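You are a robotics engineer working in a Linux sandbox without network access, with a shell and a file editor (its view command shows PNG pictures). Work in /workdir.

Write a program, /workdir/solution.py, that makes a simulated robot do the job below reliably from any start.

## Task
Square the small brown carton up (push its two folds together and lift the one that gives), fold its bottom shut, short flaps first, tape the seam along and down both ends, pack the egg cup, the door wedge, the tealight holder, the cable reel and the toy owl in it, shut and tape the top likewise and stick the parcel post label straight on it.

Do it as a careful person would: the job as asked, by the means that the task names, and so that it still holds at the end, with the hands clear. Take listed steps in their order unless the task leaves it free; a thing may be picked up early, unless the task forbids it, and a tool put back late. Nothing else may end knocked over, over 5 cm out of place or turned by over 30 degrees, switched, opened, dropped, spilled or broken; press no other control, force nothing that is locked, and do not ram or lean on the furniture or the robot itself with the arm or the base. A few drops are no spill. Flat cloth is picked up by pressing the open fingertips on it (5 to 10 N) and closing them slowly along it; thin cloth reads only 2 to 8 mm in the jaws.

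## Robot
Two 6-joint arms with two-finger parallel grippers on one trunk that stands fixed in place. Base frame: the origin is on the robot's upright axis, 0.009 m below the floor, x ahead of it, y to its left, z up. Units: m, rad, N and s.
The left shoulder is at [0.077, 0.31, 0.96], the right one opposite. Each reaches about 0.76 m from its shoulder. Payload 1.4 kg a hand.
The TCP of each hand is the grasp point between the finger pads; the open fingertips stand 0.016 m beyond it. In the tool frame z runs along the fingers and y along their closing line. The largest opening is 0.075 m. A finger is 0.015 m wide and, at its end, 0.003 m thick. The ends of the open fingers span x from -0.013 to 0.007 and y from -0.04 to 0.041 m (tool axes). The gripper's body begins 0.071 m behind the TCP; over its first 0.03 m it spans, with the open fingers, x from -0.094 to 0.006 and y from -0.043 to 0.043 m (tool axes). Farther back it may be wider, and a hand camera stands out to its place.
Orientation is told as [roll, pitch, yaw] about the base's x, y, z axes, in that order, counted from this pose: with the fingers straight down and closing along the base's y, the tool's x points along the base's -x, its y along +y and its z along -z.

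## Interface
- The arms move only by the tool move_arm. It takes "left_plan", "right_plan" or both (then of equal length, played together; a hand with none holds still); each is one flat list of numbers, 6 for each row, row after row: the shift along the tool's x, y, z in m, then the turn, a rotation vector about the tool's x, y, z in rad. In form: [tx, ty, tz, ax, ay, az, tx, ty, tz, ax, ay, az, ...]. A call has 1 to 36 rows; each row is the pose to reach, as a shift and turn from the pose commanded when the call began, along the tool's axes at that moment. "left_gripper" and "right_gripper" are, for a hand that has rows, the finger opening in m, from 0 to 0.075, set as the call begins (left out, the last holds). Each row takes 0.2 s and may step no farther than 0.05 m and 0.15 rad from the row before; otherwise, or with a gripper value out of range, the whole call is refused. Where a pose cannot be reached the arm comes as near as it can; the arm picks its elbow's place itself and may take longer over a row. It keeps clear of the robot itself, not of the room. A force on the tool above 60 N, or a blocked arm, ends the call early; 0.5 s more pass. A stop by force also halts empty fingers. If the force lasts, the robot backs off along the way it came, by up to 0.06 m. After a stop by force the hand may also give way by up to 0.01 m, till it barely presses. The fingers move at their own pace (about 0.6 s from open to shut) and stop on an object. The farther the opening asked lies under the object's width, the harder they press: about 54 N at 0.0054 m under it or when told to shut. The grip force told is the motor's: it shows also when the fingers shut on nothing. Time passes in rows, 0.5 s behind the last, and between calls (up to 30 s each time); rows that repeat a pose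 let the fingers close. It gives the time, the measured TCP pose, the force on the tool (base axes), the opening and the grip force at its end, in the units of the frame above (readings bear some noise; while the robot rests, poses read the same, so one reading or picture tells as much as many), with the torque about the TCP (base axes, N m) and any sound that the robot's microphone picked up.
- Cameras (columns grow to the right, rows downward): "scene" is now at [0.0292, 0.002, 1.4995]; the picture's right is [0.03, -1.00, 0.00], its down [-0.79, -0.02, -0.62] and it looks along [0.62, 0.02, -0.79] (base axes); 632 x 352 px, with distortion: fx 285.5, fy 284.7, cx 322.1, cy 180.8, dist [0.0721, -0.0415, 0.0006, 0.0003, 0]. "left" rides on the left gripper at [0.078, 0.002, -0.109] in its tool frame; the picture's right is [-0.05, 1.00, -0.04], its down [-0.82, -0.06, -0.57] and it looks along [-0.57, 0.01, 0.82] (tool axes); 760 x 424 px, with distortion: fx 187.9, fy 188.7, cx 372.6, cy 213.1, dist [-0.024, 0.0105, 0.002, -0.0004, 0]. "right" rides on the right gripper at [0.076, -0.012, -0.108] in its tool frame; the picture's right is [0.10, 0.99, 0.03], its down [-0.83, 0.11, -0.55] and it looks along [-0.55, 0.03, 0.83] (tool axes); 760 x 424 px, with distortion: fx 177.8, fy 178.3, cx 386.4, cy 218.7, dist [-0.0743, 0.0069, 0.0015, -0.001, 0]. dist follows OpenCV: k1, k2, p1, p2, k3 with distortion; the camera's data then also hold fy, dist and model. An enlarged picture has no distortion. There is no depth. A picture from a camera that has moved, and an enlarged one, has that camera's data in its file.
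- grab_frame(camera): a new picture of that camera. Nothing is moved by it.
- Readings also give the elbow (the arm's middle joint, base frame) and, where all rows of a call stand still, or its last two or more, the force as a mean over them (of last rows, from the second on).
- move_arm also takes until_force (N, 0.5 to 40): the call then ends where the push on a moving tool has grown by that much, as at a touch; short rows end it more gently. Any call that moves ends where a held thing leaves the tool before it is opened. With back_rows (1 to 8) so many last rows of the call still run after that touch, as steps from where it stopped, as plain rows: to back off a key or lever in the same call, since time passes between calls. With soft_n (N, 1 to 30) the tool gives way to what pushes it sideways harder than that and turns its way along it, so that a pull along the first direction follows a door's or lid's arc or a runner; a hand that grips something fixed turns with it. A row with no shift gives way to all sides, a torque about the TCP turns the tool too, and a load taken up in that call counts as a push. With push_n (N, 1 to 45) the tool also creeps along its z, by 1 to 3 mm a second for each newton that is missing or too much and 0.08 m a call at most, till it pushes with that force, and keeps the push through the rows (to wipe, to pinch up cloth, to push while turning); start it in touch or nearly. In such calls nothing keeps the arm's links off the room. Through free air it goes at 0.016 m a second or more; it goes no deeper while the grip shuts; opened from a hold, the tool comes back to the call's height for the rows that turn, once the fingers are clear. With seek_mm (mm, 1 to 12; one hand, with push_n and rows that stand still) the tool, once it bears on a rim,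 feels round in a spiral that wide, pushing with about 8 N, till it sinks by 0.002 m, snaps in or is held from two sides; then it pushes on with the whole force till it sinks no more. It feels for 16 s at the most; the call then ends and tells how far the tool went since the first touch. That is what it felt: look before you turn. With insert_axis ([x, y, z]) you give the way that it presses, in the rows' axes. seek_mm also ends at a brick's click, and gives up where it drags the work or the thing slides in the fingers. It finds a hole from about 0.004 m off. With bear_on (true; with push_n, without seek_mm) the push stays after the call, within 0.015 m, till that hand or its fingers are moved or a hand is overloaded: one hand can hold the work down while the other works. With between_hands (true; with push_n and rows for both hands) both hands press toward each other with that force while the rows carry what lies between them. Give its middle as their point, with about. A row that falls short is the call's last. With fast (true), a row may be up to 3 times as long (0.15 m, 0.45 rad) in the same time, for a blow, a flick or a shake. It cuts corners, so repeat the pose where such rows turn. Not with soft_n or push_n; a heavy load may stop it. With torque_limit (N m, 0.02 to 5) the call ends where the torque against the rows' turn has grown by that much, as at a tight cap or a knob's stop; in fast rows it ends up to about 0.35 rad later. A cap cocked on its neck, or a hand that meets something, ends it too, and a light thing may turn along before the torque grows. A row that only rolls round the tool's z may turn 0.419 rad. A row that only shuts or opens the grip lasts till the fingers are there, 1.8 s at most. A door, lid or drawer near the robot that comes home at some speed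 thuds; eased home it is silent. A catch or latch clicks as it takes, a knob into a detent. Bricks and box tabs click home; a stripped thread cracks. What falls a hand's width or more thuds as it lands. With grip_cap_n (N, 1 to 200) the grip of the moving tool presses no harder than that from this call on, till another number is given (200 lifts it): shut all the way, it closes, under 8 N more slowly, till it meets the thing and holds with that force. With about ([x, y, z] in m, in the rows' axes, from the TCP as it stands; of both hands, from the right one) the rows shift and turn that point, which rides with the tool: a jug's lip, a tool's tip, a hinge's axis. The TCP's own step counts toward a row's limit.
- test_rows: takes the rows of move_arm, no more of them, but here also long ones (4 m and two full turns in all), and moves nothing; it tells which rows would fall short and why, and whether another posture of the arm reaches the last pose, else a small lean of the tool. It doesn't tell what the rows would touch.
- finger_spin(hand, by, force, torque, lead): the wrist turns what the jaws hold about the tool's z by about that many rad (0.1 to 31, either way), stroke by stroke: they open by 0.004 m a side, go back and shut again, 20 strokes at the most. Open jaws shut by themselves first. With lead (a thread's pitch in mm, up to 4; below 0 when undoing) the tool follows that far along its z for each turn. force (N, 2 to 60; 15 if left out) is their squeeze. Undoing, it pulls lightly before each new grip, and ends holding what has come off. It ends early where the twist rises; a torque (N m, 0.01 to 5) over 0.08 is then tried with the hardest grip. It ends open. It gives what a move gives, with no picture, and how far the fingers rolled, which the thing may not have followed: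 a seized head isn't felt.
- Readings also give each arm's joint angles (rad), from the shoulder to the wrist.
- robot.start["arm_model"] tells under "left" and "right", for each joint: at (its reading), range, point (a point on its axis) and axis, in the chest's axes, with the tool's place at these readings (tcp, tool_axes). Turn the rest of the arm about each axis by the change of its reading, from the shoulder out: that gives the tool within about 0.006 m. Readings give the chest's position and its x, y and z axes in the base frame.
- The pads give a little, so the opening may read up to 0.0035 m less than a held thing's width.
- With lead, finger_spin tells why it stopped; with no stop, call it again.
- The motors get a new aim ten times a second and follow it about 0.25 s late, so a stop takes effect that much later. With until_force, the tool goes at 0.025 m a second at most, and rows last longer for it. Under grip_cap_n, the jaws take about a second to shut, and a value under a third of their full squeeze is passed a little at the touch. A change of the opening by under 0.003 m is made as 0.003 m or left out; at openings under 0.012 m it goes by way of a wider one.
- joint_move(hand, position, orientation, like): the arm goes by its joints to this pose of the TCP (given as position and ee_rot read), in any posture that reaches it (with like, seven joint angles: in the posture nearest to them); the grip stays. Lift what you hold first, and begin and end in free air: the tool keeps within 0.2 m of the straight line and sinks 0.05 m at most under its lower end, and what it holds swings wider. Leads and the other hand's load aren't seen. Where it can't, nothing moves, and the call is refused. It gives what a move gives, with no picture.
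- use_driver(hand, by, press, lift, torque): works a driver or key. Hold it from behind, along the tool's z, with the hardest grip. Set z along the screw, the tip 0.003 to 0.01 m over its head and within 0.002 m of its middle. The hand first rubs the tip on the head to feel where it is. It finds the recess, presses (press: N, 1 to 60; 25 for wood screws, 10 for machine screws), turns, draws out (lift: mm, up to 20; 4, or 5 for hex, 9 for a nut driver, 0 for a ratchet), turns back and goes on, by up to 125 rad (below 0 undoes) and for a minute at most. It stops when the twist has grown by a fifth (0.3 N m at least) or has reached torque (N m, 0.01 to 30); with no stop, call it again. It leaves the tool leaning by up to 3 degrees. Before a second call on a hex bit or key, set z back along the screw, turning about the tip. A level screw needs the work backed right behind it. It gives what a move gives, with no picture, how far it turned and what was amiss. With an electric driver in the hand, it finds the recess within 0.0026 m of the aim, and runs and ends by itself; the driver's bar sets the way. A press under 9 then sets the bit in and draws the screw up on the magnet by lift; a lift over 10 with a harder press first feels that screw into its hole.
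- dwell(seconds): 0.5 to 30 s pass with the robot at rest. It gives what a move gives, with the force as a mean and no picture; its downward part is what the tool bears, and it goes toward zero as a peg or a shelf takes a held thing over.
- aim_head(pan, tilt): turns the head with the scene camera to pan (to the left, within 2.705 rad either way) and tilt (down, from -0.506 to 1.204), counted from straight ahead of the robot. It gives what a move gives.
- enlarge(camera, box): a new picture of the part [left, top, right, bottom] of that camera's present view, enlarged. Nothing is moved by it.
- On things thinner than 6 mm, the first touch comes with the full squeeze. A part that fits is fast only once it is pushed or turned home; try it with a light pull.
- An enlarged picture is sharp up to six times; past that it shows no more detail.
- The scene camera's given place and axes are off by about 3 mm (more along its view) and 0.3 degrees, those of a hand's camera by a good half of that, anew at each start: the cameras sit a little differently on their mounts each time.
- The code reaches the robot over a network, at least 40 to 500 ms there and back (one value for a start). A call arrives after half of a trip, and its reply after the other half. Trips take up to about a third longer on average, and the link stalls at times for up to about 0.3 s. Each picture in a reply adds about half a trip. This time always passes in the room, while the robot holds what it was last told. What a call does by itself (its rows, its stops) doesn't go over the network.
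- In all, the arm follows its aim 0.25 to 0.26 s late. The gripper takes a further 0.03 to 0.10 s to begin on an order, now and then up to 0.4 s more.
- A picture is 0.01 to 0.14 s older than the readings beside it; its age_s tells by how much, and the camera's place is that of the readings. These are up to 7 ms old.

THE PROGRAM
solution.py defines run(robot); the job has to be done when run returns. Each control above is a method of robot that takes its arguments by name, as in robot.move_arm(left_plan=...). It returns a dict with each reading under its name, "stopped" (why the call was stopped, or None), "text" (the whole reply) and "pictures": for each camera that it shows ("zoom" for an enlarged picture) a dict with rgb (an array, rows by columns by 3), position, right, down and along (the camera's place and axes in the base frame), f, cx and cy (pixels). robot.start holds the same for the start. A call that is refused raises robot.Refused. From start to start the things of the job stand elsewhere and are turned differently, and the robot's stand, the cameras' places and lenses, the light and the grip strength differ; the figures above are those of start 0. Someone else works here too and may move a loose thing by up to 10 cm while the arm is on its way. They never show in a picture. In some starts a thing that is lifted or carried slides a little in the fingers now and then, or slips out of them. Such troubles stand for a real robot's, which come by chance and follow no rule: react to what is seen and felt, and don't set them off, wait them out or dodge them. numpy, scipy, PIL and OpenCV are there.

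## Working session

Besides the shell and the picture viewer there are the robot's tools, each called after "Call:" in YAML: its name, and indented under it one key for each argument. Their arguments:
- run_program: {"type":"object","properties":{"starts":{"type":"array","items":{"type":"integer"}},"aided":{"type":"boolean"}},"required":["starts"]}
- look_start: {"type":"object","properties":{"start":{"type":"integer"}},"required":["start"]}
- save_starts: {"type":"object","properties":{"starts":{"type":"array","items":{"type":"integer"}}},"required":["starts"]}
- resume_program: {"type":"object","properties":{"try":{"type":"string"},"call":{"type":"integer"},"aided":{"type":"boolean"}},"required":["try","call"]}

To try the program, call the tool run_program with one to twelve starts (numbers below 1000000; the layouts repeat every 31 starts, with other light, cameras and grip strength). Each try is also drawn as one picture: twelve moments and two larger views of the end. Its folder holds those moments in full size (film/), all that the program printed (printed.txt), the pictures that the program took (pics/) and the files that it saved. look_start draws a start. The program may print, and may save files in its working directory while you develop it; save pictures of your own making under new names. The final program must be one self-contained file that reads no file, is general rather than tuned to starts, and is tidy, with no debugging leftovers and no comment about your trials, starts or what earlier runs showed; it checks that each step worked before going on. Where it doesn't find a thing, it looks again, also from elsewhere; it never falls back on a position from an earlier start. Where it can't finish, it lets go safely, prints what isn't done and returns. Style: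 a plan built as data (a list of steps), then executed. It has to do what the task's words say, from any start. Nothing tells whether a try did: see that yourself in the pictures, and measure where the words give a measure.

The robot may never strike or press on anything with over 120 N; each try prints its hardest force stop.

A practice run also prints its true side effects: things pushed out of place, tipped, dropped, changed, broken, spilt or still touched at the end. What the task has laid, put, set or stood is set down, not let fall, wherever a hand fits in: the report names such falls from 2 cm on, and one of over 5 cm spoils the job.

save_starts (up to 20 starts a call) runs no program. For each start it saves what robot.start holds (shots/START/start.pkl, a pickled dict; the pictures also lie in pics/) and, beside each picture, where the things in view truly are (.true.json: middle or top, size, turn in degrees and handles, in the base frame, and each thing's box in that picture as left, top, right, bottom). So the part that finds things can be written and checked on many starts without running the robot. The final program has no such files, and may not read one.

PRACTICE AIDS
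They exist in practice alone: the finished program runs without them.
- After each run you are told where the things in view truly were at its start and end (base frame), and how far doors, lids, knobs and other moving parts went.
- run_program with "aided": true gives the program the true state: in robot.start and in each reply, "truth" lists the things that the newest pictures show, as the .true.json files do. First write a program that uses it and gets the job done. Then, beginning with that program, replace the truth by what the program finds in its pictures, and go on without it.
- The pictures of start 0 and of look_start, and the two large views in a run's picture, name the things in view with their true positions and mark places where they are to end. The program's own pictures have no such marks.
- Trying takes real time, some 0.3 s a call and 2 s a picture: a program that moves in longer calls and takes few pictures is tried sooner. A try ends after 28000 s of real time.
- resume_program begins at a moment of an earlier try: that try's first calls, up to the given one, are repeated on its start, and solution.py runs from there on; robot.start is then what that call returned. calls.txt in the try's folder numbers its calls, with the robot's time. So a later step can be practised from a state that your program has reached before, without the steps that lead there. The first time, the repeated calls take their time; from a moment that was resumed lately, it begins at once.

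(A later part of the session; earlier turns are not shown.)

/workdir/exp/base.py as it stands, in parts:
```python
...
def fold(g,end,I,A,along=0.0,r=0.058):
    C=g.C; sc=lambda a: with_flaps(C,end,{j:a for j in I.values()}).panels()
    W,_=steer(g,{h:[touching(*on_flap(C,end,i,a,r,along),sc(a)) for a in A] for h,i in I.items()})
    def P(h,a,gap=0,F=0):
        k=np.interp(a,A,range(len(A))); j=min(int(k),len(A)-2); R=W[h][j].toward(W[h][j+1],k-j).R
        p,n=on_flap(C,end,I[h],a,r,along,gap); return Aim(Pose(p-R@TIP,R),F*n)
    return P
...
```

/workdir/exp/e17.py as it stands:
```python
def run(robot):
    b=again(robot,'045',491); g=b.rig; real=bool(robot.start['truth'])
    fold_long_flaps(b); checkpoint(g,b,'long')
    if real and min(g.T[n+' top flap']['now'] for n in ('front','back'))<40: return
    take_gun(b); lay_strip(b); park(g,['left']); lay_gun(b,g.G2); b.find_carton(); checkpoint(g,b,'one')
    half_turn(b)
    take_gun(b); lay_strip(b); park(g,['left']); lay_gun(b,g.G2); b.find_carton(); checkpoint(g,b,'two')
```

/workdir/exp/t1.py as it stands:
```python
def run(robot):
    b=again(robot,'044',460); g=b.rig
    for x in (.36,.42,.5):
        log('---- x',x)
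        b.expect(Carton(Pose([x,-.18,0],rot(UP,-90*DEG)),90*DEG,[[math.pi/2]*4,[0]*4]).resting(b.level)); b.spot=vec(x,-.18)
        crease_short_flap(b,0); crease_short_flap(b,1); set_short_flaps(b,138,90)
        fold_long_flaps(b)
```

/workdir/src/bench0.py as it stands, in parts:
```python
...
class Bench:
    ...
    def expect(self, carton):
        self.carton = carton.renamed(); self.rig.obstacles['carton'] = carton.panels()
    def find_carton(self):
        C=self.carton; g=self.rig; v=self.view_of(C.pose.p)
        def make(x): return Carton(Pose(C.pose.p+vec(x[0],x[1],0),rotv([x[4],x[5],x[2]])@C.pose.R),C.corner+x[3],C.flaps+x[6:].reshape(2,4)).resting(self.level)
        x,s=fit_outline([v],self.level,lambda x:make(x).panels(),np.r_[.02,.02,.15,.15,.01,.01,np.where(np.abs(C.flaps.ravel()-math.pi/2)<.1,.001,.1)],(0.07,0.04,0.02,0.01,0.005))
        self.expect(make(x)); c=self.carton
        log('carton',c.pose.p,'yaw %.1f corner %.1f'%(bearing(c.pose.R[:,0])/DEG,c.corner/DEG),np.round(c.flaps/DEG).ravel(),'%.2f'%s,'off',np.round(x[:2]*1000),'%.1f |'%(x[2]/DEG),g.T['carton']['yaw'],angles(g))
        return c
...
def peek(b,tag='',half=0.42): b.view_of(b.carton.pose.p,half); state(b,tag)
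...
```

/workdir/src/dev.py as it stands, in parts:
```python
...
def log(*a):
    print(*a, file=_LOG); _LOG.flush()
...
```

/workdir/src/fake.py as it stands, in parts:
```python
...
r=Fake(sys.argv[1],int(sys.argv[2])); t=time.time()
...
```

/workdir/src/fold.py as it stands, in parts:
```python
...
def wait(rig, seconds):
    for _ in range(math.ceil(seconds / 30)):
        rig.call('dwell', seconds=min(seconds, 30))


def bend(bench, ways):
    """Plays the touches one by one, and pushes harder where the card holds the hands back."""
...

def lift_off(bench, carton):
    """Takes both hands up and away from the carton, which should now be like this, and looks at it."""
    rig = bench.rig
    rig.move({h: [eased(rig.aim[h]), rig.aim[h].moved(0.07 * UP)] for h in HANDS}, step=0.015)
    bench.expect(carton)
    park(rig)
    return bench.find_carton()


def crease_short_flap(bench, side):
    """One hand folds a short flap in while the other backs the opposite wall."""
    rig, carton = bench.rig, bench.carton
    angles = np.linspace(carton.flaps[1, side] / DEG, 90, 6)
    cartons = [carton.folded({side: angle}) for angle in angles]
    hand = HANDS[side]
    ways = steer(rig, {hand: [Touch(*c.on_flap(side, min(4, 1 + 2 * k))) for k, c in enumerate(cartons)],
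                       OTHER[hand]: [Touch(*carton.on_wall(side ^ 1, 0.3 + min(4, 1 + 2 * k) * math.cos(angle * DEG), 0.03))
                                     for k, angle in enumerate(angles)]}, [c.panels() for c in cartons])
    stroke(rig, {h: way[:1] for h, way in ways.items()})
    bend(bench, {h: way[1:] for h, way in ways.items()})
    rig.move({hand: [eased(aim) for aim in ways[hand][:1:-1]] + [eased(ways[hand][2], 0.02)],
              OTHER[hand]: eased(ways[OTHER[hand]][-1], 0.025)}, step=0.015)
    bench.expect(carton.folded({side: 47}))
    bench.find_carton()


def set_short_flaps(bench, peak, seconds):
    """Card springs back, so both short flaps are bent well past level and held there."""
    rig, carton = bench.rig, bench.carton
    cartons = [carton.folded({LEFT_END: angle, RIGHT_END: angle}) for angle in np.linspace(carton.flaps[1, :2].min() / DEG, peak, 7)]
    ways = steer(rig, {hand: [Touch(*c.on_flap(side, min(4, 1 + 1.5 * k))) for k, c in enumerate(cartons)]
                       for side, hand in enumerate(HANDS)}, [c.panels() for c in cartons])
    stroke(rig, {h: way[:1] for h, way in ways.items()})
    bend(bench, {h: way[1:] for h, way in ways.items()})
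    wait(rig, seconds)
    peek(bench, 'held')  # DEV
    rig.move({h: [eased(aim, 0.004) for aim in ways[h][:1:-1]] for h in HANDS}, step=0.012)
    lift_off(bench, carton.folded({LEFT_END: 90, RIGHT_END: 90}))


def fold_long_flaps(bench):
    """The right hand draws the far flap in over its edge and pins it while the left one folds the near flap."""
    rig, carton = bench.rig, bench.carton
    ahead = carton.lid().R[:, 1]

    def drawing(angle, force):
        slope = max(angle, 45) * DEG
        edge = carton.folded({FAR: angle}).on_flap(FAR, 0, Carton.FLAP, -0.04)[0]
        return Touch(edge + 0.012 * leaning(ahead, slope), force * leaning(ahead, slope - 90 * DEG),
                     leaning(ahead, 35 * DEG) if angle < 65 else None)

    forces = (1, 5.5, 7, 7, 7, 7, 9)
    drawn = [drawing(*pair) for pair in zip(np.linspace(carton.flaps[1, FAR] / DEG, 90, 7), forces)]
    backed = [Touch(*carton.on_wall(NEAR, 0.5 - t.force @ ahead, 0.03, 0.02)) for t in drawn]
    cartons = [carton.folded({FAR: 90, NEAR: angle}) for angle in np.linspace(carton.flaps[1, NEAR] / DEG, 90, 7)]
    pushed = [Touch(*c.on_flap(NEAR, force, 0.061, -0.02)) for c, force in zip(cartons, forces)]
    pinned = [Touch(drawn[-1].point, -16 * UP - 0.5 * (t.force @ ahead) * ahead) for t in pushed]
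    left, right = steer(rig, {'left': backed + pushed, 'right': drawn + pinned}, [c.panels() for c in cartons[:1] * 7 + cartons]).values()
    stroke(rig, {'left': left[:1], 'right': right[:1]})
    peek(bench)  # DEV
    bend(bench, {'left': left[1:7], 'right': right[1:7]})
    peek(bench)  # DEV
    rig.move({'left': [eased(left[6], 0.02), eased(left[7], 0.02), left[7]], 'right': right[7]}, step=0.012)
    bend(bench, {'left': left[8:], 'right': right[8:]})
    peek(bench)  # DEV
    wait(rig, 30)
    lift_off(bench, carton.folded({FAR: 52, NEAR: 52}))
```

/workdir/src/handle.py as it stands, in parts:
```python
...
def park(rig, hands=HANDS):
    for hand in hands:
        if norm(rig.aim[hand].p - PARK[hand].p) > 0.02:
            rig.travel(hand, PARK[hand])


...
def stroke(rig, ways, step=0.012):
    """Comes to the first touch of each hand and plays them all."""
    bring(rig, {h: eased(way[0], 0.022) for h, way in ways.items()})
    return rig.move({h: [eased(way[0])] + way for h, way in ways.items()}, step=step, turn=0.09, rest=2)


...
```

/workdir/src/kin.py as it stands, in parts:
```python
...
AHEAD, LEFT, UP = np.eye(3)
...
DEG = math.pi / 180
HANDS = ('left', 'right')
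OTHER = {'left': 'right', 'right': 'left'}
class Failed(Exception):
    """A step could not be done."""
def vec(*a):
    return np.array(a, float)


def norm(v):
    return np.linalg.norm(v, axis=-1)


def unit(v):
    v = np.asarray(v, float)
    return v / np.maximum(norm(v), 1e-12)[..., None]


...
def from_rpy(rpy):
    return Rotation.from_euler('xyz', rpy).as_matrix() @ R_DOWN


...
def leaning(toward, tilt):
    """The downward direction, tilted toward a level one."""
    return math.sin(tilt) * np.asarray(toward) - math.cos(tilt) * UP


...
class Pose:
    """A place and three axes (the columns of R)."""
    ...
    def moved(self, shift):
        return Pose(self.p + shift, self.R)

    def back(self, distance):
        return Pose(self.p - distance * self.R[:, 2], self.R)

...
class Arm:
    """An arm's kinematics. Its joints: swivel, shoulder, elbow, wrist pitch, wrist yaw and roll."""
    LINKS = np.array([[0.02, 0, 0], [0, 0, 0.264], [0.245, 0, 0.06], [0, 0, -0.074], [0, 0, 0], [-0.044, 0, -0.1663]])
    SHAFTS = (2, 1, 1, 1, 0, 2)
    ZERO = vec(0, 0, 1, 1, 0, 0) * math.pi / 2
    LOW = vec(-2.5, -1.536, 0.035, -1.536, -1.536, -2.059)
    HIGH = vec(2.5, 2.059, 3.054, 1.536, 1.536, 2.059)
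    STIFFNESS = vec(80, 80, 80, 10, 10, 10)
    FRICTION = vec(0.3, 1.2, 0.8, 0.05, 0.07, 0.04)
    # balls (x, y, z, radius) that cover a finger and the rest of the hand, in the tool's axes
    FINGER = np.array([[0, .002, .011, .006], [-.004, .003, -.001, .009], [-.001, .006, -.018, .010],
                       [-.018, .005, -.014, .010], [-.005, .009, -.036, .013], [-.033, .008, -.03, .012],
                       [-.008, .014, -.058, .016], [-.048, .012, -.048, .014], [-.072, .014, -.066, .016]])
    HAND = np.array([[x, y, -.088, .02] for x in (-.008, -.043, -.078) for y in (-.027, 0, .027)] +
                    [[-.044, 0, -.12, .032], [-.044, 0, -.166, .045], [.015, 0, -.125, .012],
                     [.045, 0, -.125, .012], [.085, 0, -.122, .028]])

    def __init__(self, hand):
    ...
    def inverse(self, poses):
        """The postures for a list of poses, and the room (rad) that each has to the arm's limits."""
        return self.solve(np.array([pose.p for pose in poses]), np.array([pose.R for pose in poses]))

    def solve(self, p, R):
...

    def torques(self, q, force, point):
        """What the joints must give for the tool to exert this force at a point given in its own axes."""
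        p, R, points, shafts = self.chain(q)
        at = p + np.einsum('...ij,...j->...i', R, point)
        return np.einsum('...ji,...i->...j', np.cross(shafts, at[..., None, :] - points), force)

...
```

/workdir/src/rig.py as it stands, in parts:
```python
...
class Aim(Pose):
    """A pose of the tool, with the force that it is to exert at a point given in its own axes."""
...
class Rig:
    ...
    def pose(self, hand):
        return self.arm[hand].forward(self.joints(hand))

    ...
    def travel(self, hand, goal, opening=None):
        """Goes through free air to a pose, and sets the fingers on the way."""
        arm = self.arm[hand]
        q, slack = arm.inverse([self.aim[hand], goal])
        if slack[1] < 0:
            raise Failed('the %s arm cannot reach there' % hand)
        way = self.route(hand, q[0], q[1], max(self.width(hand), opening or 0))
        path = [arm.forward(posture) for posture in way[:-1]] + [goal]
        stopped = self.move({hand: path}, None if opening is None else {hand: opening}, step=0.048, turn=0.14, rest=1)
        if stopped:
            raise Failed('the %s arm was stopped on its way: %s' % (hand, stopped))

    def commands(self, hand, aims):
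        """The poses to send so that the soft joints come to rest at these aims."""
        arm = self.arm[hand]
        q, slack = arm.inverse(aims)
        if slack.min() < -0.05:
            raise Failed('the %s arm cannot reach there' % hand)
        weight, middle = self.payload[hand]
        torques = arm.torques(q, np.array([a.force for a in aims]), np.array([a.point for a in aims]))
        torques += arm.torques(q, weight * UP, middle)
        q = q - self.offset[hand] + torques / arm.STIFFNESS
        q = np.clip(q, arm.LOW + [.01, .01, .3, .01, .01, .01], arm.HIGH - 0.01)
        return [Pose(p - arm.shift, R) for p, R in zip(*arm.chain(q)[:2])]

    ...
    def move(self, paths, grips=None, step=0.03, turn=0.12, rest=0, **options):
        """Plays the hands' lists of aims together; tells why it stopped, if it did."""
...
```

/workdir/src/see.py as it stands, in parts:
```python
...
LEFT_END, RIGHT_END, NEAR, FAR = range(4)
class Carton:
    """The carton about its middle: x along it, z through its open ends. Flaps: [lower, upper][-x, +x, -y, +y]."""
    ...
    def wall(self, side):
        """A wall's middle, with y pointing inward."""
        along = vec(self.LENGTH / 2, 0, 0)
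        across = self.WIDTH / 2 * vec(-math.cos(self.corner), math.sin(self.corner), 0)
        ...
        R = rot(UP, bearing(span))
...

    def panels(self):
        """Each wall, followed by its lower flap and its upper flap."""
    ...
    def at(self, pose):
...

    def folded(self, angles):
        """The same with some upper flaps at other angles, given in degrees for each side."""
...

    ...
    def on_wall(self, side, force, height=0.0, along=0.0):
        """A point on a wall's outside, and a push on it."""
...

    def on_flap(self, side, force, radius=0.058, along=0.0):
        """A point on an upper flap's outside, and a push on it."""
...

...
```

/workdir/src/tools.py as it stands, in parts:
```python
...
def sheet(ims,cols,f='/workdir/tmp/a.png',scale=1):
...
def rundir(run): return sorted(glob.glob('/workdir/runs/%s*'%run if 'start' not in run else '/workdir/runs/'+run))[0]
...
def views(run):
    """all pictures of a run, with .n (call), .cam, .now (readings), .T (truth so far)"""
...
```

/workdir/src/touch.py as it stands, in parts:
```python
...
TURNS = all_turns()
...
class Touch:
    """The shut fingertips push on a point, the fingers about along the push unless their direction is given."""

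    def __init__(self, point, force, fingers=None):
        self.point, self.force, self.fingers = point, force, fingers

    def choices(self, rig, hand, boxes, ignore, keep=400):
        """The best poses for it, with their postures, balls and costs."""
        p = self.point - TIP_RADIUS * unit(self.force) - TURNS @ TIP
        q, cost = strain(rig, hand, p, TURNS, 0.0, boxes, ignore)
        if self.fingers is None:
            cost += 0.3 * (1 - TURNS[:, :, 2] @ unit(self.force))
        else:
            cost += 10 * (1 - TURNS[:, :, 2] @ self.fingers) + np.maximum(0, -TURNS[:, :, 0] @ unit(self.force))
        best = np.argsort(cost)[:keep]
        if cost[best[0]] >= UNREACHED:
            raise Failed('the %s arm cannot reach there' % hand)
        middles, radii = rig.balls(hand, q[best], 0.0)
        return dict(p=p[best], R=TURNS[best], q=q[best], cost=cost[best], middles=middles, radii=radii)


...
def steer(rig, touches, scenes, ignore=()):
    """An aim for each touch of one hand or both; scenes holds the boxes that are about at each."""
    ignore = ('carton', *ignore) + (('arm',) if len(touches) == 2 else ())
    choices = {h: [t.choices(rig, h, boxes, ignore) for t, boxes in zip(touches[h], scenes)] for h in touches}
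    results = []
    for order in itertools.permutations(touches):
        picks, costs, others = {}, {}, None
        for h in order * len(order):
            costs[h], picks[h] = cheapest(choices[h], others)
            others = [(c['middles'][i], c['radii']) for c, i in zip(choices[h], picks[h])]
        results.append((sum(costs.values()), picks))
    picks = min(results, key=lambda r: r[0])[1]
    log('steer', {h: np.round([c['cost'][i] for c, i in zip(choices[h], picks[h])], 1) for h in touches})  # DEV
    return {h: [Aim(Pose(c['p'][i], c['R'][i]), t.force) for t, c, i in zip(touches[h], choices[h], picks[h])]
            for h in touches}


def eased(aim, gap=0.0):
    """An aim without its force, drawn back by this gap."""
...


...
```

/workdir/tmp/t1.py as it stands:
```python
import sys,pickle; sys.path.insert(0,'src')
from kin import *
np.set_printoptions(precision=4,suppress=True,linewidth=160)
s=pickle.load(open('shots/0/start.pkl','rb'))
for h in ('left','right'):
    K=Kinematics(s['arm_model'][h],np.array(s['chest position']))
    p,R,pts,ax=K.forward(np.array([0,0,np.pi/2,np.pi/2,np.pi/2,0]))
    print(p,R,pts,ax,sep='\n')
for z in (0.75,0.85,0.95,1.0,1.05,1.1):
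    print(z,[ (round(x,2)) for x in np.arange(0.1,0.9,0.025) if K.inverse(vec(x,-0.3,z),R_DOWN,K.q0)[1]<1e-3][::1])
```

View /workdir/tmp/a.png

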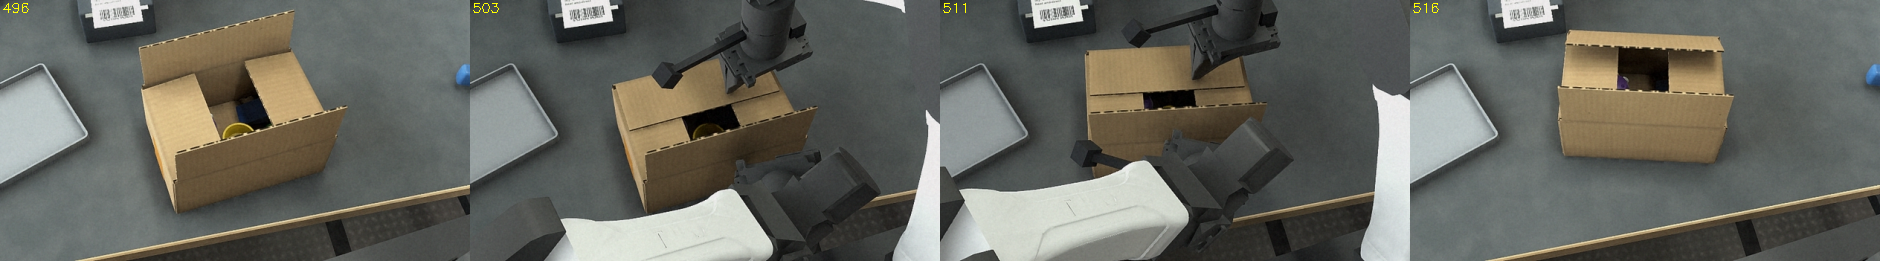

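```bash
cd /workdir && python3 - <<'E'
s=open('src/touch.py').read()
s=s.replace('''    """The shut fingertips push on a point, the fingers about along the push unless their direction is given."""

    def __init__(self, point, force, fingers=None):
        self.point, self.force, self.fingers = point, force, fingers
''','''    """The shut fingers push on a point: with their tips, or with a flank just behind the tips if it is on an edge."""
    FLANKS = unit([[-.72, .1, -.69], [-.72, -.1, -.69], [0, .2, -1], [0, -.2, -1]])

    def __init__(self, point, force, on_edge=False):
        self.point, self.force, self.on_edge = point, force, on_edge
''')
s=s.replace('''        if self.fingers is None:
            cost += 0.3 * (1 - TURNS[:, :, 2] @ unit(self.force))
        else:
            cost += 10 * (1 - TURNS[:, :, 2] @ self.fingers) + np.maximum(0, -TURNS[:, :, 0] @ unit(self.force))
''','''        push = unit(self.force) @ TURNS
        cost += 5 * (push @ self.FLANKS.T).max(1) ** 2 + 0.3 * (1 + TURNS[:, 2, 2]) if self.on_edge else 0.3 * (1 - push[:, 2])
''')
open('src/touch.py','w').write(s)
s=open('src/fold.py').read()
i=s.index('def lift_off'); j=s.index('def set_short_flaps'); k=s.index('def fold_long_flaps')
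s=s[:i]+'''def crease(bench, side, seconds=0):
    """One hand folds a flap in over its edge and holds it level while the other backs the opposite wall."""
    rig, carton = bench.rig, bench.carton
    hand, backing, force = HANDS[side % 2], HANDS[1 - side % 2], 4.0 if side < NEAR else 6.3
    angles = np.linspace(carton.flaps[1, side] / DEG, 90, 7)
    cartons = [carton.folded({side: angle}) for angle in angles]
    outward, pushes = -carton.wall(side).R[:, 1], []
    for angle, bent, share in zip(angles, cartons, (0.15, 0.8, 1, 1, 1, 1, 1.3)):
        slope = max(angle, 45) * DEG
        point = bent.on_flap(side, 0, Carton.FLAP)[0] + 0.012 * leaning(outward, slope)
        pushes.append(Touch(point, share * force * leaning(outward, slope - 90 * DEG), angle < 50))
    backs = [Touch(*carton.on_wall(side ^ 1, 0.3 - push.force @ outward, 0.03)) for push in pushes]
    ways = steer(rig, {hand: pushes, backing: backs}, [c.panels() for c in cartons])
    stroke(rig, {h: way[:1] for h, way in ways.items()})
    peek(bench)  # DEV
    bend(bench, {h: way[1:] for h, way in ways.items()})
    peek(bench)  # DEV
    wait(rig, seconds)
    rig.move({hand: [eased(ways[hand][-1]), eased(ways[hand][-1], 0.07)], backing: eased(ways[backing][-1], 0.025)}, step=0.015)
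    bench.expect(carton.folded({side: 50}))
    bench.find_carton()


'''+s[j:k].replace('''    lift_off(bench, carton.folded({LEFT_END: 90, RIGHT_END: 90}))
''','''    rig.move({h: rig.aim[h].moved(0.07 * UP) for h in HANDS}, step=0.015)
    bench.expect(carton.folded({LEFT_END: 90, RIGHT_END: 90}))
    park(rig)
    bench.find_carton()
''').rstrip()+'\n'
open('src/fold.py','w').write(s)
s=open('exp/e17.py').read().replace('fold_long_flaps(b);','crease(b,FAR,15); crease(b,NEAR,15);')
open('exp/e17.py','w').write(s)
s=open('exp/t1.py').read().replace('fold_long_flaps(b)','crease(b,FAR,15); crease(b,NEAR,15)').replace('crease_short_flap','crease')
open('exp/t1.py','w').write(s)
E
./mk t1 && python3 src/fake.py 044 460 | tr -d ' '; ./mk e17 && python3 src/fake.py 045 491 | tail -1
```

```text
----x0.36
steer{'left':array([0.,0.,0.,0.,0.,0.,0.1]),'right':array([0.,0.,0.,0.,0.,0.,0.])}
steer{'right':array([0.,0.,0.,0.,0.,0.,0.]),'left':array([0.,0.,0.,0.,0.,0.,0.])}
steer{'left':array([0.,0.,0.,0.1,0.2,0.4,0.2]),'right':array([0.,0.,0.,0.1,0.1,0.2,1.2])}
steer{'right':array([0.,0.,0.,0.,0.,0.,0.]),'left':array([0.5,0.5,0.5,0.5,0.5,0.5,0.5])}
steer{'left':array([0.1,0.1,0.1,0.1,0.,0.,0.1]),'right':array([0.9,0.9,0.9,0.9,0.9,0.9,0.9])}
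----x0.42
steer{'left':array([0.1,0.1,0.1,0.1,0.,0.,0.1]),'right':array([0.,0.,0.,0.,0.,0.,0.])}
steer{'right':array([0.,0.,0.,0.,0.,0.,0.]),'left':array([0.,0.,0.,0.,0.,0.,0.])}
steer{'left':array([0.,0.,0.,0.1,0.1,0.2,1.2]),'right':array([0.,0.,0.,0.1,0.1,0.2,0.2])}
steer{'right':array([0.,0.,0.,0.,0.1,0.,0.]),'left':array([0.1,0.1,0.1,0.1,0.1,0.1,0.1])}
steer{'left':array([0.4,0.4,0.4,0.4,0.1,0.1,0.1]),'right':array([1.8,1.8,1.8,1.8,1.8,1.8,1.8])}
sim302s,cpu20s
sim 247 s, cpu 10 sTraceback (most recent call last):
  File "/workdir/src/fake.py", line 33, in <module>
    try: G['run'](r)
         ~~~~~~~~^^^
  File "/workdir/solution.py", line 1348, in run
    crease(b,FAR,15); crease(b,NEAR,15)
                      ~~~~~~^^^^^^^^^^^
  File "/workdir/solution.py", line 1196, in crease
    stroke(rig, {h: way[:1] for h, way in ways.items()})
    ~~~~~~^^^^^^^^^^^^^^^^^^^^^^^^^^^^^^^^^^^^^^^^^^^^^^
  File "/workdir/solution.py", line 978, in stroke
    bring(rig, {h: eased(way[0], 0.022) for h, way in ways.items()})
    ~~~~~^^^^^^^^^^^^^^^^^^^^^^^^^^^^^^^^^^^^^^^^^^^^^^^^^^^^^^^^^^^
  File "/workdir/solution.py", line 973, in bring
    rig.travel(hand, goal, opening)
    ~~~~~~~~~~^^^^^^^^^^^^^^^^^^^^^
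  File "/workdir/solution.py", line 392, in travel
    raise Failed('the %s arm cannot reach there' % hand)
<run_path>.Failed: the right arm cannot reach there
```

```bash
cd /workdir && python3 - <<'E'
s=open('src/fold.py').read()
s=s.replace('''    ways = steer(rig, {hand: pushes, backing: backs}''','''    if side == NEAR:
        # The far wall's face is out of reach, so its top edge is held.
        rim = carton.on_wall(FAR, 0, Carton.HEIGHT / 2, -0.025)[0] + 0.015 * leaning(-outward, 45 * DEG)
        backs = [Touch(rim, norm(back.force) * (outward - UP) - UP, True) for back in backs]
    ways = steer(rig, {hand: pushes, backing: backs}''')
s=s.replace("norm(back.force) * (outward - UP) - UP, True)","(1 + norm(back.force)) * (0.85 * outward - UP), True)")
open('src/fold.py','w').write(s)
s=open('exp/t1.py').read().replace("crease(b,0); crease(b,1); set_short_flaps(b,138,90)","b.expect(b.carton.folded({0:90,1:90}))").replace("for x in (.36,.42,.5):","for x,f in itertools.product((.36,.42,.5),(0,math.pi/2)):").replace("[math.pi/2]*4","[f]*4").replace("crease(b,NEAR,15)","crease(b,NEAR,15); park(g)")
open('exp/t1.py','w').write(s)
s=open('src/touch.py').read()
s=s.replace("""    log('steer', {h: np.round([c['cost'][i] for c, i in zip(choices[h], picks[h])], 1) for h in touches})  # DEV""","""    log('steer %.1f' % min(r[0] for r in results), *[h[0] + ' ' + ','.join('%.0f' % (10 * c['cost'][i]) for c, i in zip(choices[h], picks[h])) for h in touches])  # DEV""")
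open('src/touch.py','w').write(s)
E
./mk t1 && python3 src/fake.py 044 460; ./mk e17 && python3 src/fake.py 045 491 | tail -1
```

```text
---- x 0.36
steer 1.2 r 0,0,0,0,1,0,0 l 1,1,1,1,1,1,1
steer 4.7 l 1,1,1,1,0,0,1 r 6,6,6,6,6,6,6
---- x 0.36
steer 3.7 r 0,0,0,0,0,0,0 l 5,5,5,5,5,5,5
steer 3.0 l 1,1,1,1,0,0,1 r 3,3,3,3,3,3,3
---- x 0.42
steer 0.7 r 0,0,0,0,1,0,0 l 0,0,0,0,0,0,0
steer 5.1 l 1,2,3,3,0,0,1 r 5,5,5,5,5,5,5
---- x 0.42
steer 1.0 r 0,0,0,0,1,0,0 l 1,1,1,1,1,1,1
steer 4.7 l 1,1,1,1,0,0,1 r 6,6,6,6,6,6,6
---- x 0.5
steer 0.9 r 1,1,1,1,1,1,1 l 0,0,0,0,0,0,0
steer 10.5 l 3,3,3,3,1,1,3 r 13,13,13,13,13,8,7
---- x 0.5
steer 0.6 r 0,0,0,0,1,0,0 l 0,0,0,0,0,0,0
steer 7.4 l 3,3,3,3,1,1,3 r 8,8,8,8,8,8,8
sim 438 s, cpu 29 s
sim 251 s, cpu 10 s
```

```bash
cd /workdir && python3 - <<'E'
s=open('src/fold.py').read()
i=s.index('def crease'); j=s.index('def set_short_flaps')
s=s[:i]+'''def folding(carton, side, force, along=0.0):
    """Touches that fold a flap level, pushing on its edge at first; those that back the opposite wall; the scenes."""
    outward, pushes, backs, scenes = -carton.wall(side).R[:, 1], [], [], []
    for angle, share in zip(np.linspace(carton.flaps[1, side] / DEG, 90, 7), (0.15, 0.8, 1, 1, 1, 1, 1.3)):
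        bent, slope = carton.folded({side: angle}), max(angle, 45) * DEG
        point = bent.on_flap(side, 0, Carton.FLAP, along)[0] + 0.012 * leaning(outward, slope)
        pushes.append(Touch(point, share * force * leaning(outward, slope - 90 * DEG), angle < 50))
        backs.append(Touch(*carton.on_wall(side ^ 1, 0.3 + share * force * math.cos(slope), 0.03, -along / 2)))
        scenes.append(bent.panels())
    return pushes, backs, scenes


def crease_short_flap(bench, side):
    rig, carton, hand = bench.rig, bench.carton, HANDS[side]
    pushes, backs, scenes = folding(carton, side, 4.0)
    ways = steer(rig, {hand: pushes, OTHER[hand]: backs}, scenes)
    stroke(rig, {h: way[:1] for h, way in ways.items()})
    bend(bench, {h: way[1:] for h, way in ways.items()})
    peek(bench)  # DEV
    rig.move({h: [eased(way[-1]), eased(way[-1], 0.07 if h == hand else 0.025)] for h, way in ways.items()}, step=0.015)
    bench.expect(carton.folded({side: 47}))
    bench.find_carton()


'''+s[j:].replace('''    rig.move({h: rig.aim[h].moved(0.07 * UP) for h in HANDS}, step=0.015)
    bench.expect(carton.folded({LEFT_END: 90, RIGHT_END: 90}))
    park(rig)
    bench.find_carton()
''','''    lift_off(bench, carton.folded({LEFT_END: 90, RIGHT_END: 90}))
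''')+'''

def fold_long_flaps(bench):
    """The right hand draws the far flap in and pins it while the left one folds the near flap."""
    rig, carton = bench.rig, bench.carton
    drawn, backed, before = folding(carton, FAR, 6.3, -0.04)
    pushed, backs, after = folding(carton.folded({FAR: 90}), NEAR, 6.3, -0.01)
    pinned = [Touch(drawn[-1].point, 0.5 * back.force - 21 * UP) for back in backs]
    left, right = steer(rig, {'left': backed + pushed, 'right': drawn + pinned}, before + after).values()
    stroke(rig, {'left': left[:1], 'right': right[:1]})
    bend(bench, {'left': left[1:7], 'right': right[1:7]})
    clear = 0.03 * -carton.wall(NEAR).R[:, 1]
    rig.move({'left': [left[6].moved(clear), left[7].moved(clear + 0.02 * UP), eased(left[7], 0.02), left[7]], 'right': right[7]}, step=0.012)
    peek(bench)  # DEV
    bend(bench, {'left': left[8:], 'right': right[8:]})
    peek(bench)  # DEV
    wait(rig, 30)
    lift_off(bench, carton.folded({FAR: 52, NEAR: 52}))
'''
s=s.replace('def folding(','''def lift_off(bench, carton):
    """Takes both hands up and away from the carton, which should now be like this, and looks at it."""
    rig = bench.rig
    rig.move({h: [eased(rig.aim[h]), rig.aim[h].moved(0.07 * UP)] for h in HANDS}, step=0.015)
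    bench.expect(carton)
    park(rig)
    return bench.find_carton()


def folding(''')
open('src/fold.py','w').write(s)
s=open('exp/e17.py').read().replace('crease(b,FAR,15); crease(b,NEAR,15);','fold_long_flaps(b);')
open('exp/e17.py','w').write(s)
s=open('exp/t1.py').read().replace('crease(b,FAR,15); crease(b,NEAR,15)','fold_long_flaps(b)')
open('exp/t1.py','w').write(s)
E
./mk t1 && python3 src/fake.py 044 460; ./mk e17 && python3 src/fake.py 045 491 | tail -1
```

```text
---- x 0.36
steer 5.1 l 1,1,1,1,1,1,1,3,1,1,1,0,0,1 r 0,0,0,0,1,0,0,0,0,0,0,0,0,0
---- x 0.36
steer 7.7 l 5,5,5,5,5,5,5,4,1,1,1,0,0,1 r 0,0,0,0,1,0,0,0,0,0,0,0,0,0
---- x 0.42
steer 5.1 l 2,2,2,2,2,2,2,4,3,3,3,1,1,1 r 0,0,0,0,1,0,0,0,0,0,0,1,0,0
---- x 0.42
steer 4.9 l 1,1,1,1,1,1,1,3,1,1,1,0,0,1 r 0,0,0,0,1,0,0,0,0,0,0,0,0,0
---- x 0.5
steer 4.8 l 0,0,0,0,0,0,0,3,3,3,4,1,1,2 r 1,1,1,1,1,1,0,0,0,1,1,1,1,0
sim 271 s, cpu 18 s
sim 242 s, cpu 9 sTraceback (most recent call last):
  File "/workdir/src/fake.py", line 33, in <module>
    try: G['run'](r)
         ~~~~~~~~^^^
  File "/workdir/solution.py", line 1373, in run
    fold_long_flaps(b); park(g)
    ~~~~~~~~~~~~~~~^^^
  File "/workdir/solution.py", line 1245, in fold_long_flaps
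    lift_off(bench, carton.folded({FAR: 52, NEAR: 52}))
    ~~~~~~~~^^^^^^^^^^^^^^^^^^^^^^^^^^^^^^^^^^^^^^^^^^^
  File "/workdir/solution.py", line 1186, in lift_off
    rig.move({h: [eased(rig.aim[h]), rig.aim[h].moved(0.07 * UP)] for h in HANDS}, step=0.015)
    ~~~~~~~~^^^^^^^^^^^^^^^^^^^^^^^^^^^^^^^^^^^^^^^^^^^^^^^^^^^^^^^^^^^^^^^^^^^^^^^^^^^^^^^^^^
  File "/workdir/solution.py", line 428, in move
    rows = {h: self.commands(h, rows[h]) for h in paths}
               ~~~~~~~~~~~~~^^^^^^^^^^^^
  File "/workdir/solution.py", line 404, in commands
    raise Failed('the %s arm cannot reach there' % hand)
<run_path>.Failed: the right arm cannot reach there
```

```bash
cd /workdir && python3 - <<'E'
s=open('src/kin.py').read()
s=s.replace('''    def torques(self, q, force, point):''','''    def reachable(self, pose):
        """The pose itself or, if it is just out of reach, the same place with the tool turned as little as need be."""
        for angle in np.arange(0, 25, 1.5) * DEG:
            R = Rotation.from_rotvec(angle * self.WAYS).as_matrix() @ pose.R
            slack = self.solve(pose.p, R)[1]
            if slack.max() > 0:
                return Pose(pose.p, R[slack.argmax()])
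        raise Failed('the %s arm cannot reach there' % HANDS[self.side > 0])

    def torques(self, q, force, point):''')
s=s.replace('''    # balls (x, y, z, radius)''','''    WAYS = unit([way for way in itertools.product((-1, 0, 1), repeat=3) if any(way)])
    # balls (x, y, z, radius)''')
open('src/kin.py','w').write(s)
s=open('src/rig.py').read()
s=s.replace('''        arm = self.arm[hand]
        q, slack = arm.inverse([self.aim[hand], goal])
        if slack[1] < 0:
            raise Failed('the %s arm cannot reach there' % hand)
''','''        arm = self.arm[hand]
        goal = arm.reachable(goal)
        q = arm.inverse([self.aim[hand], goal])[0]
''')
s=s.replace('''        q, slack = arm.inverse(aims)
        if slack.min() < -0.05:
            raise Failed('the %s arm cannot reach there' % hand)
        weight''','''        q = arm.inverse(aims)[0]
        weight''')
s=s.replace('''        rows = {h: self.commands(h, rows[h]) for h in paths}
''','''        for h, aims in rows.items():
            for i in np.flatnonzero(self.arm[h].inverse(aims)[1] < 0):
                aims[i] = Aim(self.arm[h].reachable(aims[i]), aims[i].force, aims[i].point)
            last[h], rows[h] = aims[-1], self.commands(h, aims)
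''')
open('src/rig.py','w').write(s)
E
./mk t1 && python3 src/fake.py 044 460 | tail -2; ./mk e17 && python3 src/fake.py 045 491 | tail -1
```

```text
steer 4.3 l 0,0,0,0,0,0,0,3,3,3,4,1,1,2 r 0,0,0,0,1,0,0,0,0,0,0,0,0,0
sim 347 s, cpu 21 s
sim 242 s, cpu 9 s
```

Call:
resume_program:
  try: "045_start6"
  call: 491
  aided: true

```text
start 6: the program ran to its end; ended at 1565 s after 24 calls; force stops 0; side effects: none; picture: runs/047_start6/film.png
truly, at the start (base frame, m): small brown carton middle [0.425, -0.142, 0.747], turned -108.0 degrees; egg cup middle [0.553, 0.073, 0.771], turned -117.0 degrees; small brown carton inside top [0.382, -0.128, 0.823], turned -108.0 degrees; door wedge middle [0.495, 0.215, 0.765], turned -164.0 degrees; tealight holder middle [0.479, 0.135, 0.765], turned 154.0 degrees; cable reel middle [0.552, 0.139, 0.762], turned 97.0 degrees; toy owl middle [0.485, 0.058, 0.77], turned -80.0 degrees; parcel post label middle [0.663, -0.077, 0.82], turned -96.0 degrees; small brown carton left bottom flap middle [0.354, -0.083, 0.753], turned to 0.0 degrees (shut 90.0, open 0.0); small brown carton front bottom flap middle [0.34, -0.115, 0.747], turned to 0.0 degrees (shut 90.0, open 0.0); small brown carton left wall middle [0.435, -0.108, 0.753], turned to 2.0 degrees (shut 90.0, open 0.0); small brown carton back bottom flap middle [0.295, -0.258, 0.756], turned to 0.0 degrees (shut 90.0, open 0.0); small brown carton back wall middle [0.379, -0.285, 0.756], turned to 178.0 degrees (shut 90.0, open 0.0); small brown carton right bottom flap middle [0.288, -0.292, 0.749], turned to -0.0 degrees (shut 90.0, open 0.0); small brown carton left top flap middle [0.516, -0.134, 0.753], turned to 0.0 degrees (shut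 90.0, open 0.0); small brown carton front top flap middle [0.509, -0.168, 0.747], turned to 0.0 degrees (shut 90.0, open 0.0)
truly, at the end (base frame, m): small brown carton middle [0.368, -0.163, 0.797], turned 77.0 degrees; parcel post label middle [0.663, -0.077, 0.82], turned -96.0 degrees; blue tape gun middle [0.341, -0.708, 0.774], turned -115.0 degrees; small brown carton left wall middle [0.417, -0.288, 0.797], turned to 89.1 degrees (shut 90.0, open 0.0); small brown carton left top flap middle [0.425, -0.251, 0.846], turned to 86.6 degrees (shut 90.0, open 0.0)
truly, parts that move: small brown carton left bottom flap turns from 90 (shut) to 0 (open) degrees: 0 at the start, 0 to 89.7 on the way, 89.7 at the end; small brown carton front bottom flap turns from 90 (shut) to 0 (open) degrees: 0 at the start, 0 to 0 on the way, 0 at the end; small brown carton left wall turns from 90 (shut) to 0 (open) degrees: 2 at the start, 2 to 89.1 on the way, 89.1 at the end; small brown carton back bottom flap turns from 90 (shut) to 0 (open) degrees: 0 at the start, 0 to 90 on the way, 90 at the end; small brown carton back wall turns from 90 (shut) to 0 (open) degrees: 178 at the start, 90.9 to 178 on the way, 90.9 at the end; small brown carton right bottom flap turns from 90 (shut) to 0 (open) degrees: -0 at the start, -0 to -0 on the way, -0 at the end; small brown carton left top flap turns from 90 (shut) to 0 (open) degrees: 0 at the start, 0 to 90 on the way, 86.6 at the end; small brown carton front top flap turns from 90 (shut) to 0 (open) degrees: 0 at the start, 0 to 46.8 on the way, 25.8 at the end
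```

```bash
cd /workdir && A=1 ./lg 047 260 | sed -E 's/ ?\b([a-z]bf|[a-z]w):-?[0-9]+\??//g'; ./zs - 5 380
```

```text
runs/047_start6
steer 4.9 l 1,1,1,1,1,1,1,3,1,1,1,0,0,1 r 0,0,0,0,1,0,0,0,0,0,0,0,0,0
>> 1.00 lag -11 btf:13 ftf:0 ltf:83 rtf:85 [0.31, -0.19, 0.797] 90.0 90 [ 3. -0. -0.2] [-3.1 0.1 -2.5]
>> 1.00 lag -14 btf:30 ftf:0 ltf:83 rtf:85 [0.31, -0.19, 0.797] 90.0 90 [ 3.7 -0.1 0.1] [-4.9 0.1 -1.5]
>> 0.98 lag -7 btf:41 ftf:0 ltf:85 rtf:86 [0.31, -0.19, 0.797] 90.0 90 [ 3.6 -0.1 0.1] [-5.6 0.1 -1.3]
>> 0.98 lag -3 btf:52 ftf:0 ltf:86 rtf:87 [0.31, -0.19, 0.797] 90.0 90 [ 2.8 -0.2 -0.2] [-4.4 0.4 -3.6]
>> 0.98 lag -4 btf:72 ftf:0 ltf:88 rtf:88 [0.31, -0.19, 0.797] 90.0 90 [ 1.2 -0.1 -0. ] [-2.5 0.5 -3.3]
>> 0.98 lag -3 btf:90 ftf:0 ltf:90 rtf:90 [0.31, -0.19, 0.797] 90.0 90 [ 0.2 -0.3 -0.3] [-1.1 0.5 -5.6]
>> btf:90 ftf:0 ltf:90 rtf:90 [0.31, -0.19, 0.797] 90.0 90 [0. 0.9 1.9] [ -1. 0.4 -17.6]
>> 1.00 lag -6 btf:90 ftf:12 ltf:90 rtf:90 [0.31, -0.19, 0.797] 90.0 90 [ 2.3 1.1 -0.9] [ -2.2 0.4 -17.1]
>> 1.00 lag -5 btf:90 ftf:25 ltf:90 rtf:90 [0.31, -0.19, 0.797] 90.0 90 [ 3.6 2. -0.8] [ -2.9 0.6 -18.6]
>> 1.00 lag 6 btf:90 ftf:31 ltf:90 rtf:90 [0.31, -0.19, 0.797] 90.0 90 [ 5.5 2.5 -0.6] [ -2.7 0.5 -17.6]
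>> 1.01 lag 8 btf:90 ftf:36 ltf:90 rtf:90 [0.31, -0.19, 0.797] 90.0 90 [ 6.8 1.5 -3.3] [ -2.3 0.5 -18.4]
>> 1.04 lag 7 btf:90 ftf:40 ltf:90 rtf:90 [0.31, -0.19, 0.797] 90.0 90 [ 7. 1.3 -4.3] [ -1.5 0.7 -19.4]
>> 1.07 lag 0 btf:90 ftf:46 ltf:90 rtf:90 [0.31, -0.19, 0.797] 90.0 90 [ 7.2 0.3 -8.3] [ -0.6 0.6 -19.8]
>> btf:90 ftf:46 ltf:90 rtf:90 [0.31, -0.19, 0.797] 90.0 90 [ 7.2 0.3 -8.3] [ -0.6 0.6 -19.8]
carton [ 0.4423 -0.1796 0.798 ] yaw -103.3 corner 89.3 [90. 90. 90. 90. 90. 90. 52. 53.] 0.88 off [56. 8.] -13.5 | 77.0 btf:53 ftf:25 ltf:86 rtf:87
== CHECKPOINT 515 long
3
```

View /workdir/tmp/a.png

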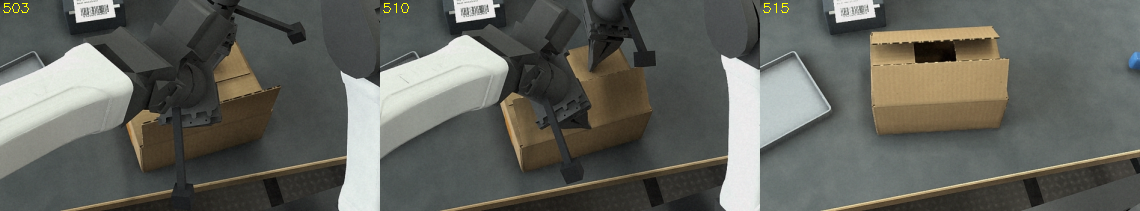

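```bash
cd /workdir && cat > tmp/t.py <<'E'
import sys; sys.path.insert(0,'src')
from tools import *
import re
L=open(rundir('047')+'/log.txt').read()
for m in re.finditer(r'#(\d+) move_arm.*\n\s+l \[(.*?)\|(.*?)\].*\n\s+r \[(.*?)\|(.*?)\].*\n(>>.*)?',L):
    n=int(m[1])
    if not 495<=n<=511: continue
    h=2 if n>501 else 4
    P=Pose([float(x) for x in m[h].split()],from_rpy(np.radians([float(x) for x in m[h+1].split()])))
    t=P.at(0,0,.016); hx=.3863+(-.0768 if h==2 else .0768); d=vec((t[0]-hx)*(1 if h==2 else -1),t[2]-.8488)
    print(n,P,'z',P.R[:,2].round(2),'x',P.R[:,0].round(2),'rho %.4f th %.0f'%(norm(d),np.degrees(np.arctan2(*d))),re.findall(r'[bf]tf:\S+',m[6] or ''))
E
python3 tmp/t.py; python3 - <<'E'
import sys; sys.path.insert(0,'/workdir/src')
from tools import *
vs={v.n:v for v in views('045')}; w={v.n:v for v in views('047')}
print(vs[476].rgb.shape)
a=vs[478].rgb; b=w[510].rgb; H,W=a.shape[:2]
sheet([cv2.resize(a[int(.35*H):int(.75*H),0:int(.25*W)],None,fx=3,fy=3,interpolation=cv2.INTER_CUBIC),cv2.resize(b[int(.15*H):int(.75*H),int(.3*W):int(.7*W)],None,fx=2,fy=2,interpolation=cv2.INTER_CUBIC)],2)
E
```

```text
495 [0.4793 -0.2286 0.9267 | -20.2 -0.4 109.9] z [ 0.32  0.12 -0.94] x [ 0.34 -0.94 -0.01] rho 0.0664 th -19 []
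496 [0.4556 -0.2286 0.9239 | -19.3 -0.6 109.6] z [ 0.31  0.12 -0.94] x [ 0.34 -0.94 -0.01] rho 0.0601 th 2 ['btf:13', 'ftf:0']
497 [0.4339 -0.2289 0.9161 | -19.2 -0.9 109.7] z [ 0.3   0.12 -0.94] x [ 0.34 -0.94 -0.02] rho 0.0576 th 25 ['btf:30', 'ftf:0']
498 [0.4223 -0.2283 0.9082 | -20.4 -0.6 109.9] z [ 0.32  0.13 -0.94] x [ 0.34 -0.94 -0.01] rho 0.0569 th 39 ['btf:41', 'ftf:0']
499 [0.4142 -0.2315 0.8986 | -15.9 -13.6 106.9] z [ 0.2   0.3  -0.93] x [ 0.28 -0.93 -0.24] rho 0.0575 th 53 ['btf:52', 'ftf:0']
500 [0.4088 -0.2325 0.8830 | -1.2 -19.6 100.7] z [-0.04  0.33 -0.94] x [ 0.17 -0.93 -0.34] rho 0.0582 th 71 ['btf:72', 'ftf:0']
501 [0.4084 -0.2330 0.8653 | 5.9 -19.0 77.7] z [-0.03  0.34 -0.94] x [-0.2  -0.92 -0.33] rho 0.0552 th 88 ['btf:90', 'ftf:0']
502 [0.2903 -0.1691 0.9249 | -25.1 -24.0 -9.1] z [ 0.3  -0.48 -0.83] x [-0.9   0.14 -0.41] rho 0.0645 th -13 []
504 [0.3141 -0.1723 0.9258 | -32.4 -14.3 11.5] z [ 0.31 -0.48 -0.82] x [-0.95 -0.19 -0.25] rho 0.0646 th 9 ['btf:90', 'ftf:12']
505 [0.3264 -0.1698 0.9139 | -31.7 -13.1 11.3] z [ 0.29 -0.48 -0.83] x [-0.96 -0.19 -0.23] rho 0.0562 th 23 ['btf:90', 'ftf:25']
506 [0.3281 -0.1718 0.9028 | -31.4 -11.1 9.6] z [ 0.25 -0.49 -0.84] x [-0.97 -0.16 -0.19] rho 0.0465 th 29 ['btf:90', 'ftf:31']
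507 [0.3254 -0.1748 0.8907 | -31.0 -8.6 7.4] z [ 0.19 -0.49 -0.85] x [-0.98 -0.13 -0.15] rho 0.0341 th 34 ['btf:90', 'ftf:36']
508 [0.3213 -0.1759 0.8811 | -30.8 -6.9 6.2] z [ 0.16 -0.5  -0.85] x [-0.99 -0.11 -0.12] rho 0.0235 th 38 ['btf:90', 'ftf:40']
509 [0.3135 -0.1779 0.8697 | -30.8 -4.7 4.5] z [ 0.11 -0.5  -0.86] x [-0.99 -0.08 -0.08] rho 0.0092 th 39 ['btf:90', 'ftf:46']
(351, 632, 3)
```

View /workdir/tmp/a.png

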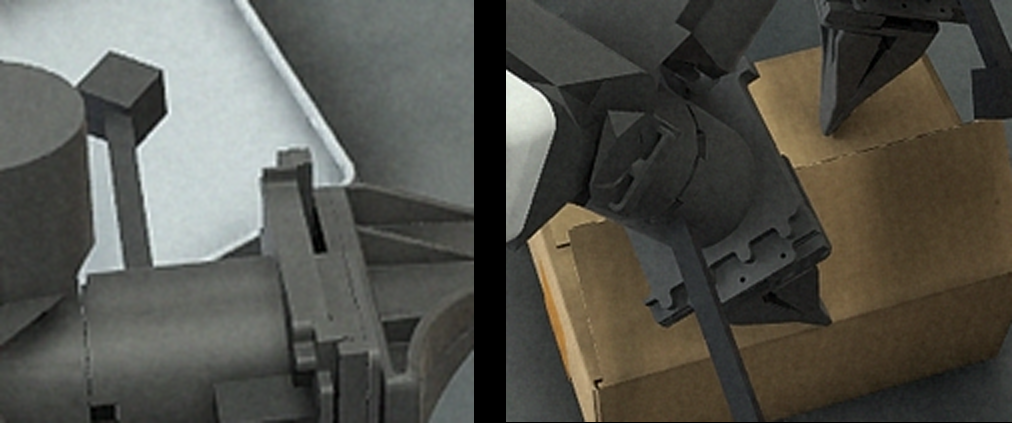

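```bash
cd /workdir && sed -i "s/'047'/'046'/" tmp/t.py && python3 tmp/t.py | tail -9; grep -A3 '^#50[245] ' runs/046_start6/log.txt | grep -v '^>>' | cut -c1-200
```

```text
501 [0.4011 -0.2277 0.8816 | 19.8 -8.6 -89.0] z [ 0.34 -0.13 -0.93] x [-0.02  0.99 -0.15] rho 0.0593 th 72 ['btf:71', 'ftf:0']
502 [0.2961 -0.2052 0.8394 | 47.1 -17.0 -103.0] z [ 0.67 -0.36 -0.65] x [ 0.22  0.93 -0.29] rho 0.0200 th -172 ['btf:90', 'ftf:0']
504 [0.2959 -0.1625 0.9126 | 49.1 0.9 -117.9] z [ 0.67 -0.34 -0.65] x [0.47 0.88 0.02] rho 0.0534 th -3 []
505 [0.3078 -0.1608 0.9121 | 49.0 1.0 -117.8] z [ 0.67 -0.34 -0.66] x [0.47 0.88 0.02] rho 0.0536 th 10 ['btf:90', 'ftf:9']
506 [0.3182 -0.1585 0.9020 | 46.7 0.5 -118.7] z [ 0.64 -0.34 -0.69] x [0.48 0.88 0.01] rho 0.0463 th 24 ['btf:90', 'ftf:12']
507 [0.3248 -0.1536 0.8787 | 43.8 1.7 -119.4] z [ 0.61 -0.32 -0.72] x [0.49 0.87 0.03] rho 0.0311 th 54 ['btf:90', 'ftf:6']
508 [0.3301 -0.1512 0.8611 | 41.8 1.8 -119.9] z [ 0.59 -0.31 -0.75] x [0.5  0.87 0.03] rho 0.0300 th 89 ['btf:90', 'ftf:1']
509 [0.3322 -0.1520 0.8597 | 42.5 2.8 -119.9] z [ 0.6  -0.31 -0.74] x [0.5  0.87 0.05] rho 0.0324 th 92 ['btf:90', 'ftf:1']
510 [0.3350 -0.1538 0.8575 | 43.5 3.2 -119.7] z [ 0.62 -0.31 -0.72] x [0.49 0.87 0.06] rho 0.0355 th 95 ['btf:90', 'ftf:1']
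#502 move_arm t=1502.7 
     l [0.2961 -0.2052 0.8394 | 47.1 -17.0 -103.0] F[-0.4, 1.7, 0.2] w0.0000
     r [0.4032 -0.2282 0.8639 | 3.7 -7.5 -83.3] F[-0.5, -0.5, 5.7] w0.0000
--
#504 move_arm t=1506.5 
     l [0.2959 -0.1625 0.9126 | 49.1 0.9 -117.9] F[0.2, -0.3, 0.4] w0.0000
     r [0.4056 -0.2305 0.8636 | -5.7 -1.6 -89.7] F[-0.9, -0.1, 12.2] w0.0000
#505 move_arm t=1507.8 
     l [0.3078 -0.1608 0.9121 | 49.0 1.0 -117.8] F[-4.6, 1.0, 0.2] w0.0000
     r [0.4040 -0.2303 0.8633 | -6.7 -1.5 -89.6] F[2.0, 0.0, 13.4] w0.0000
```

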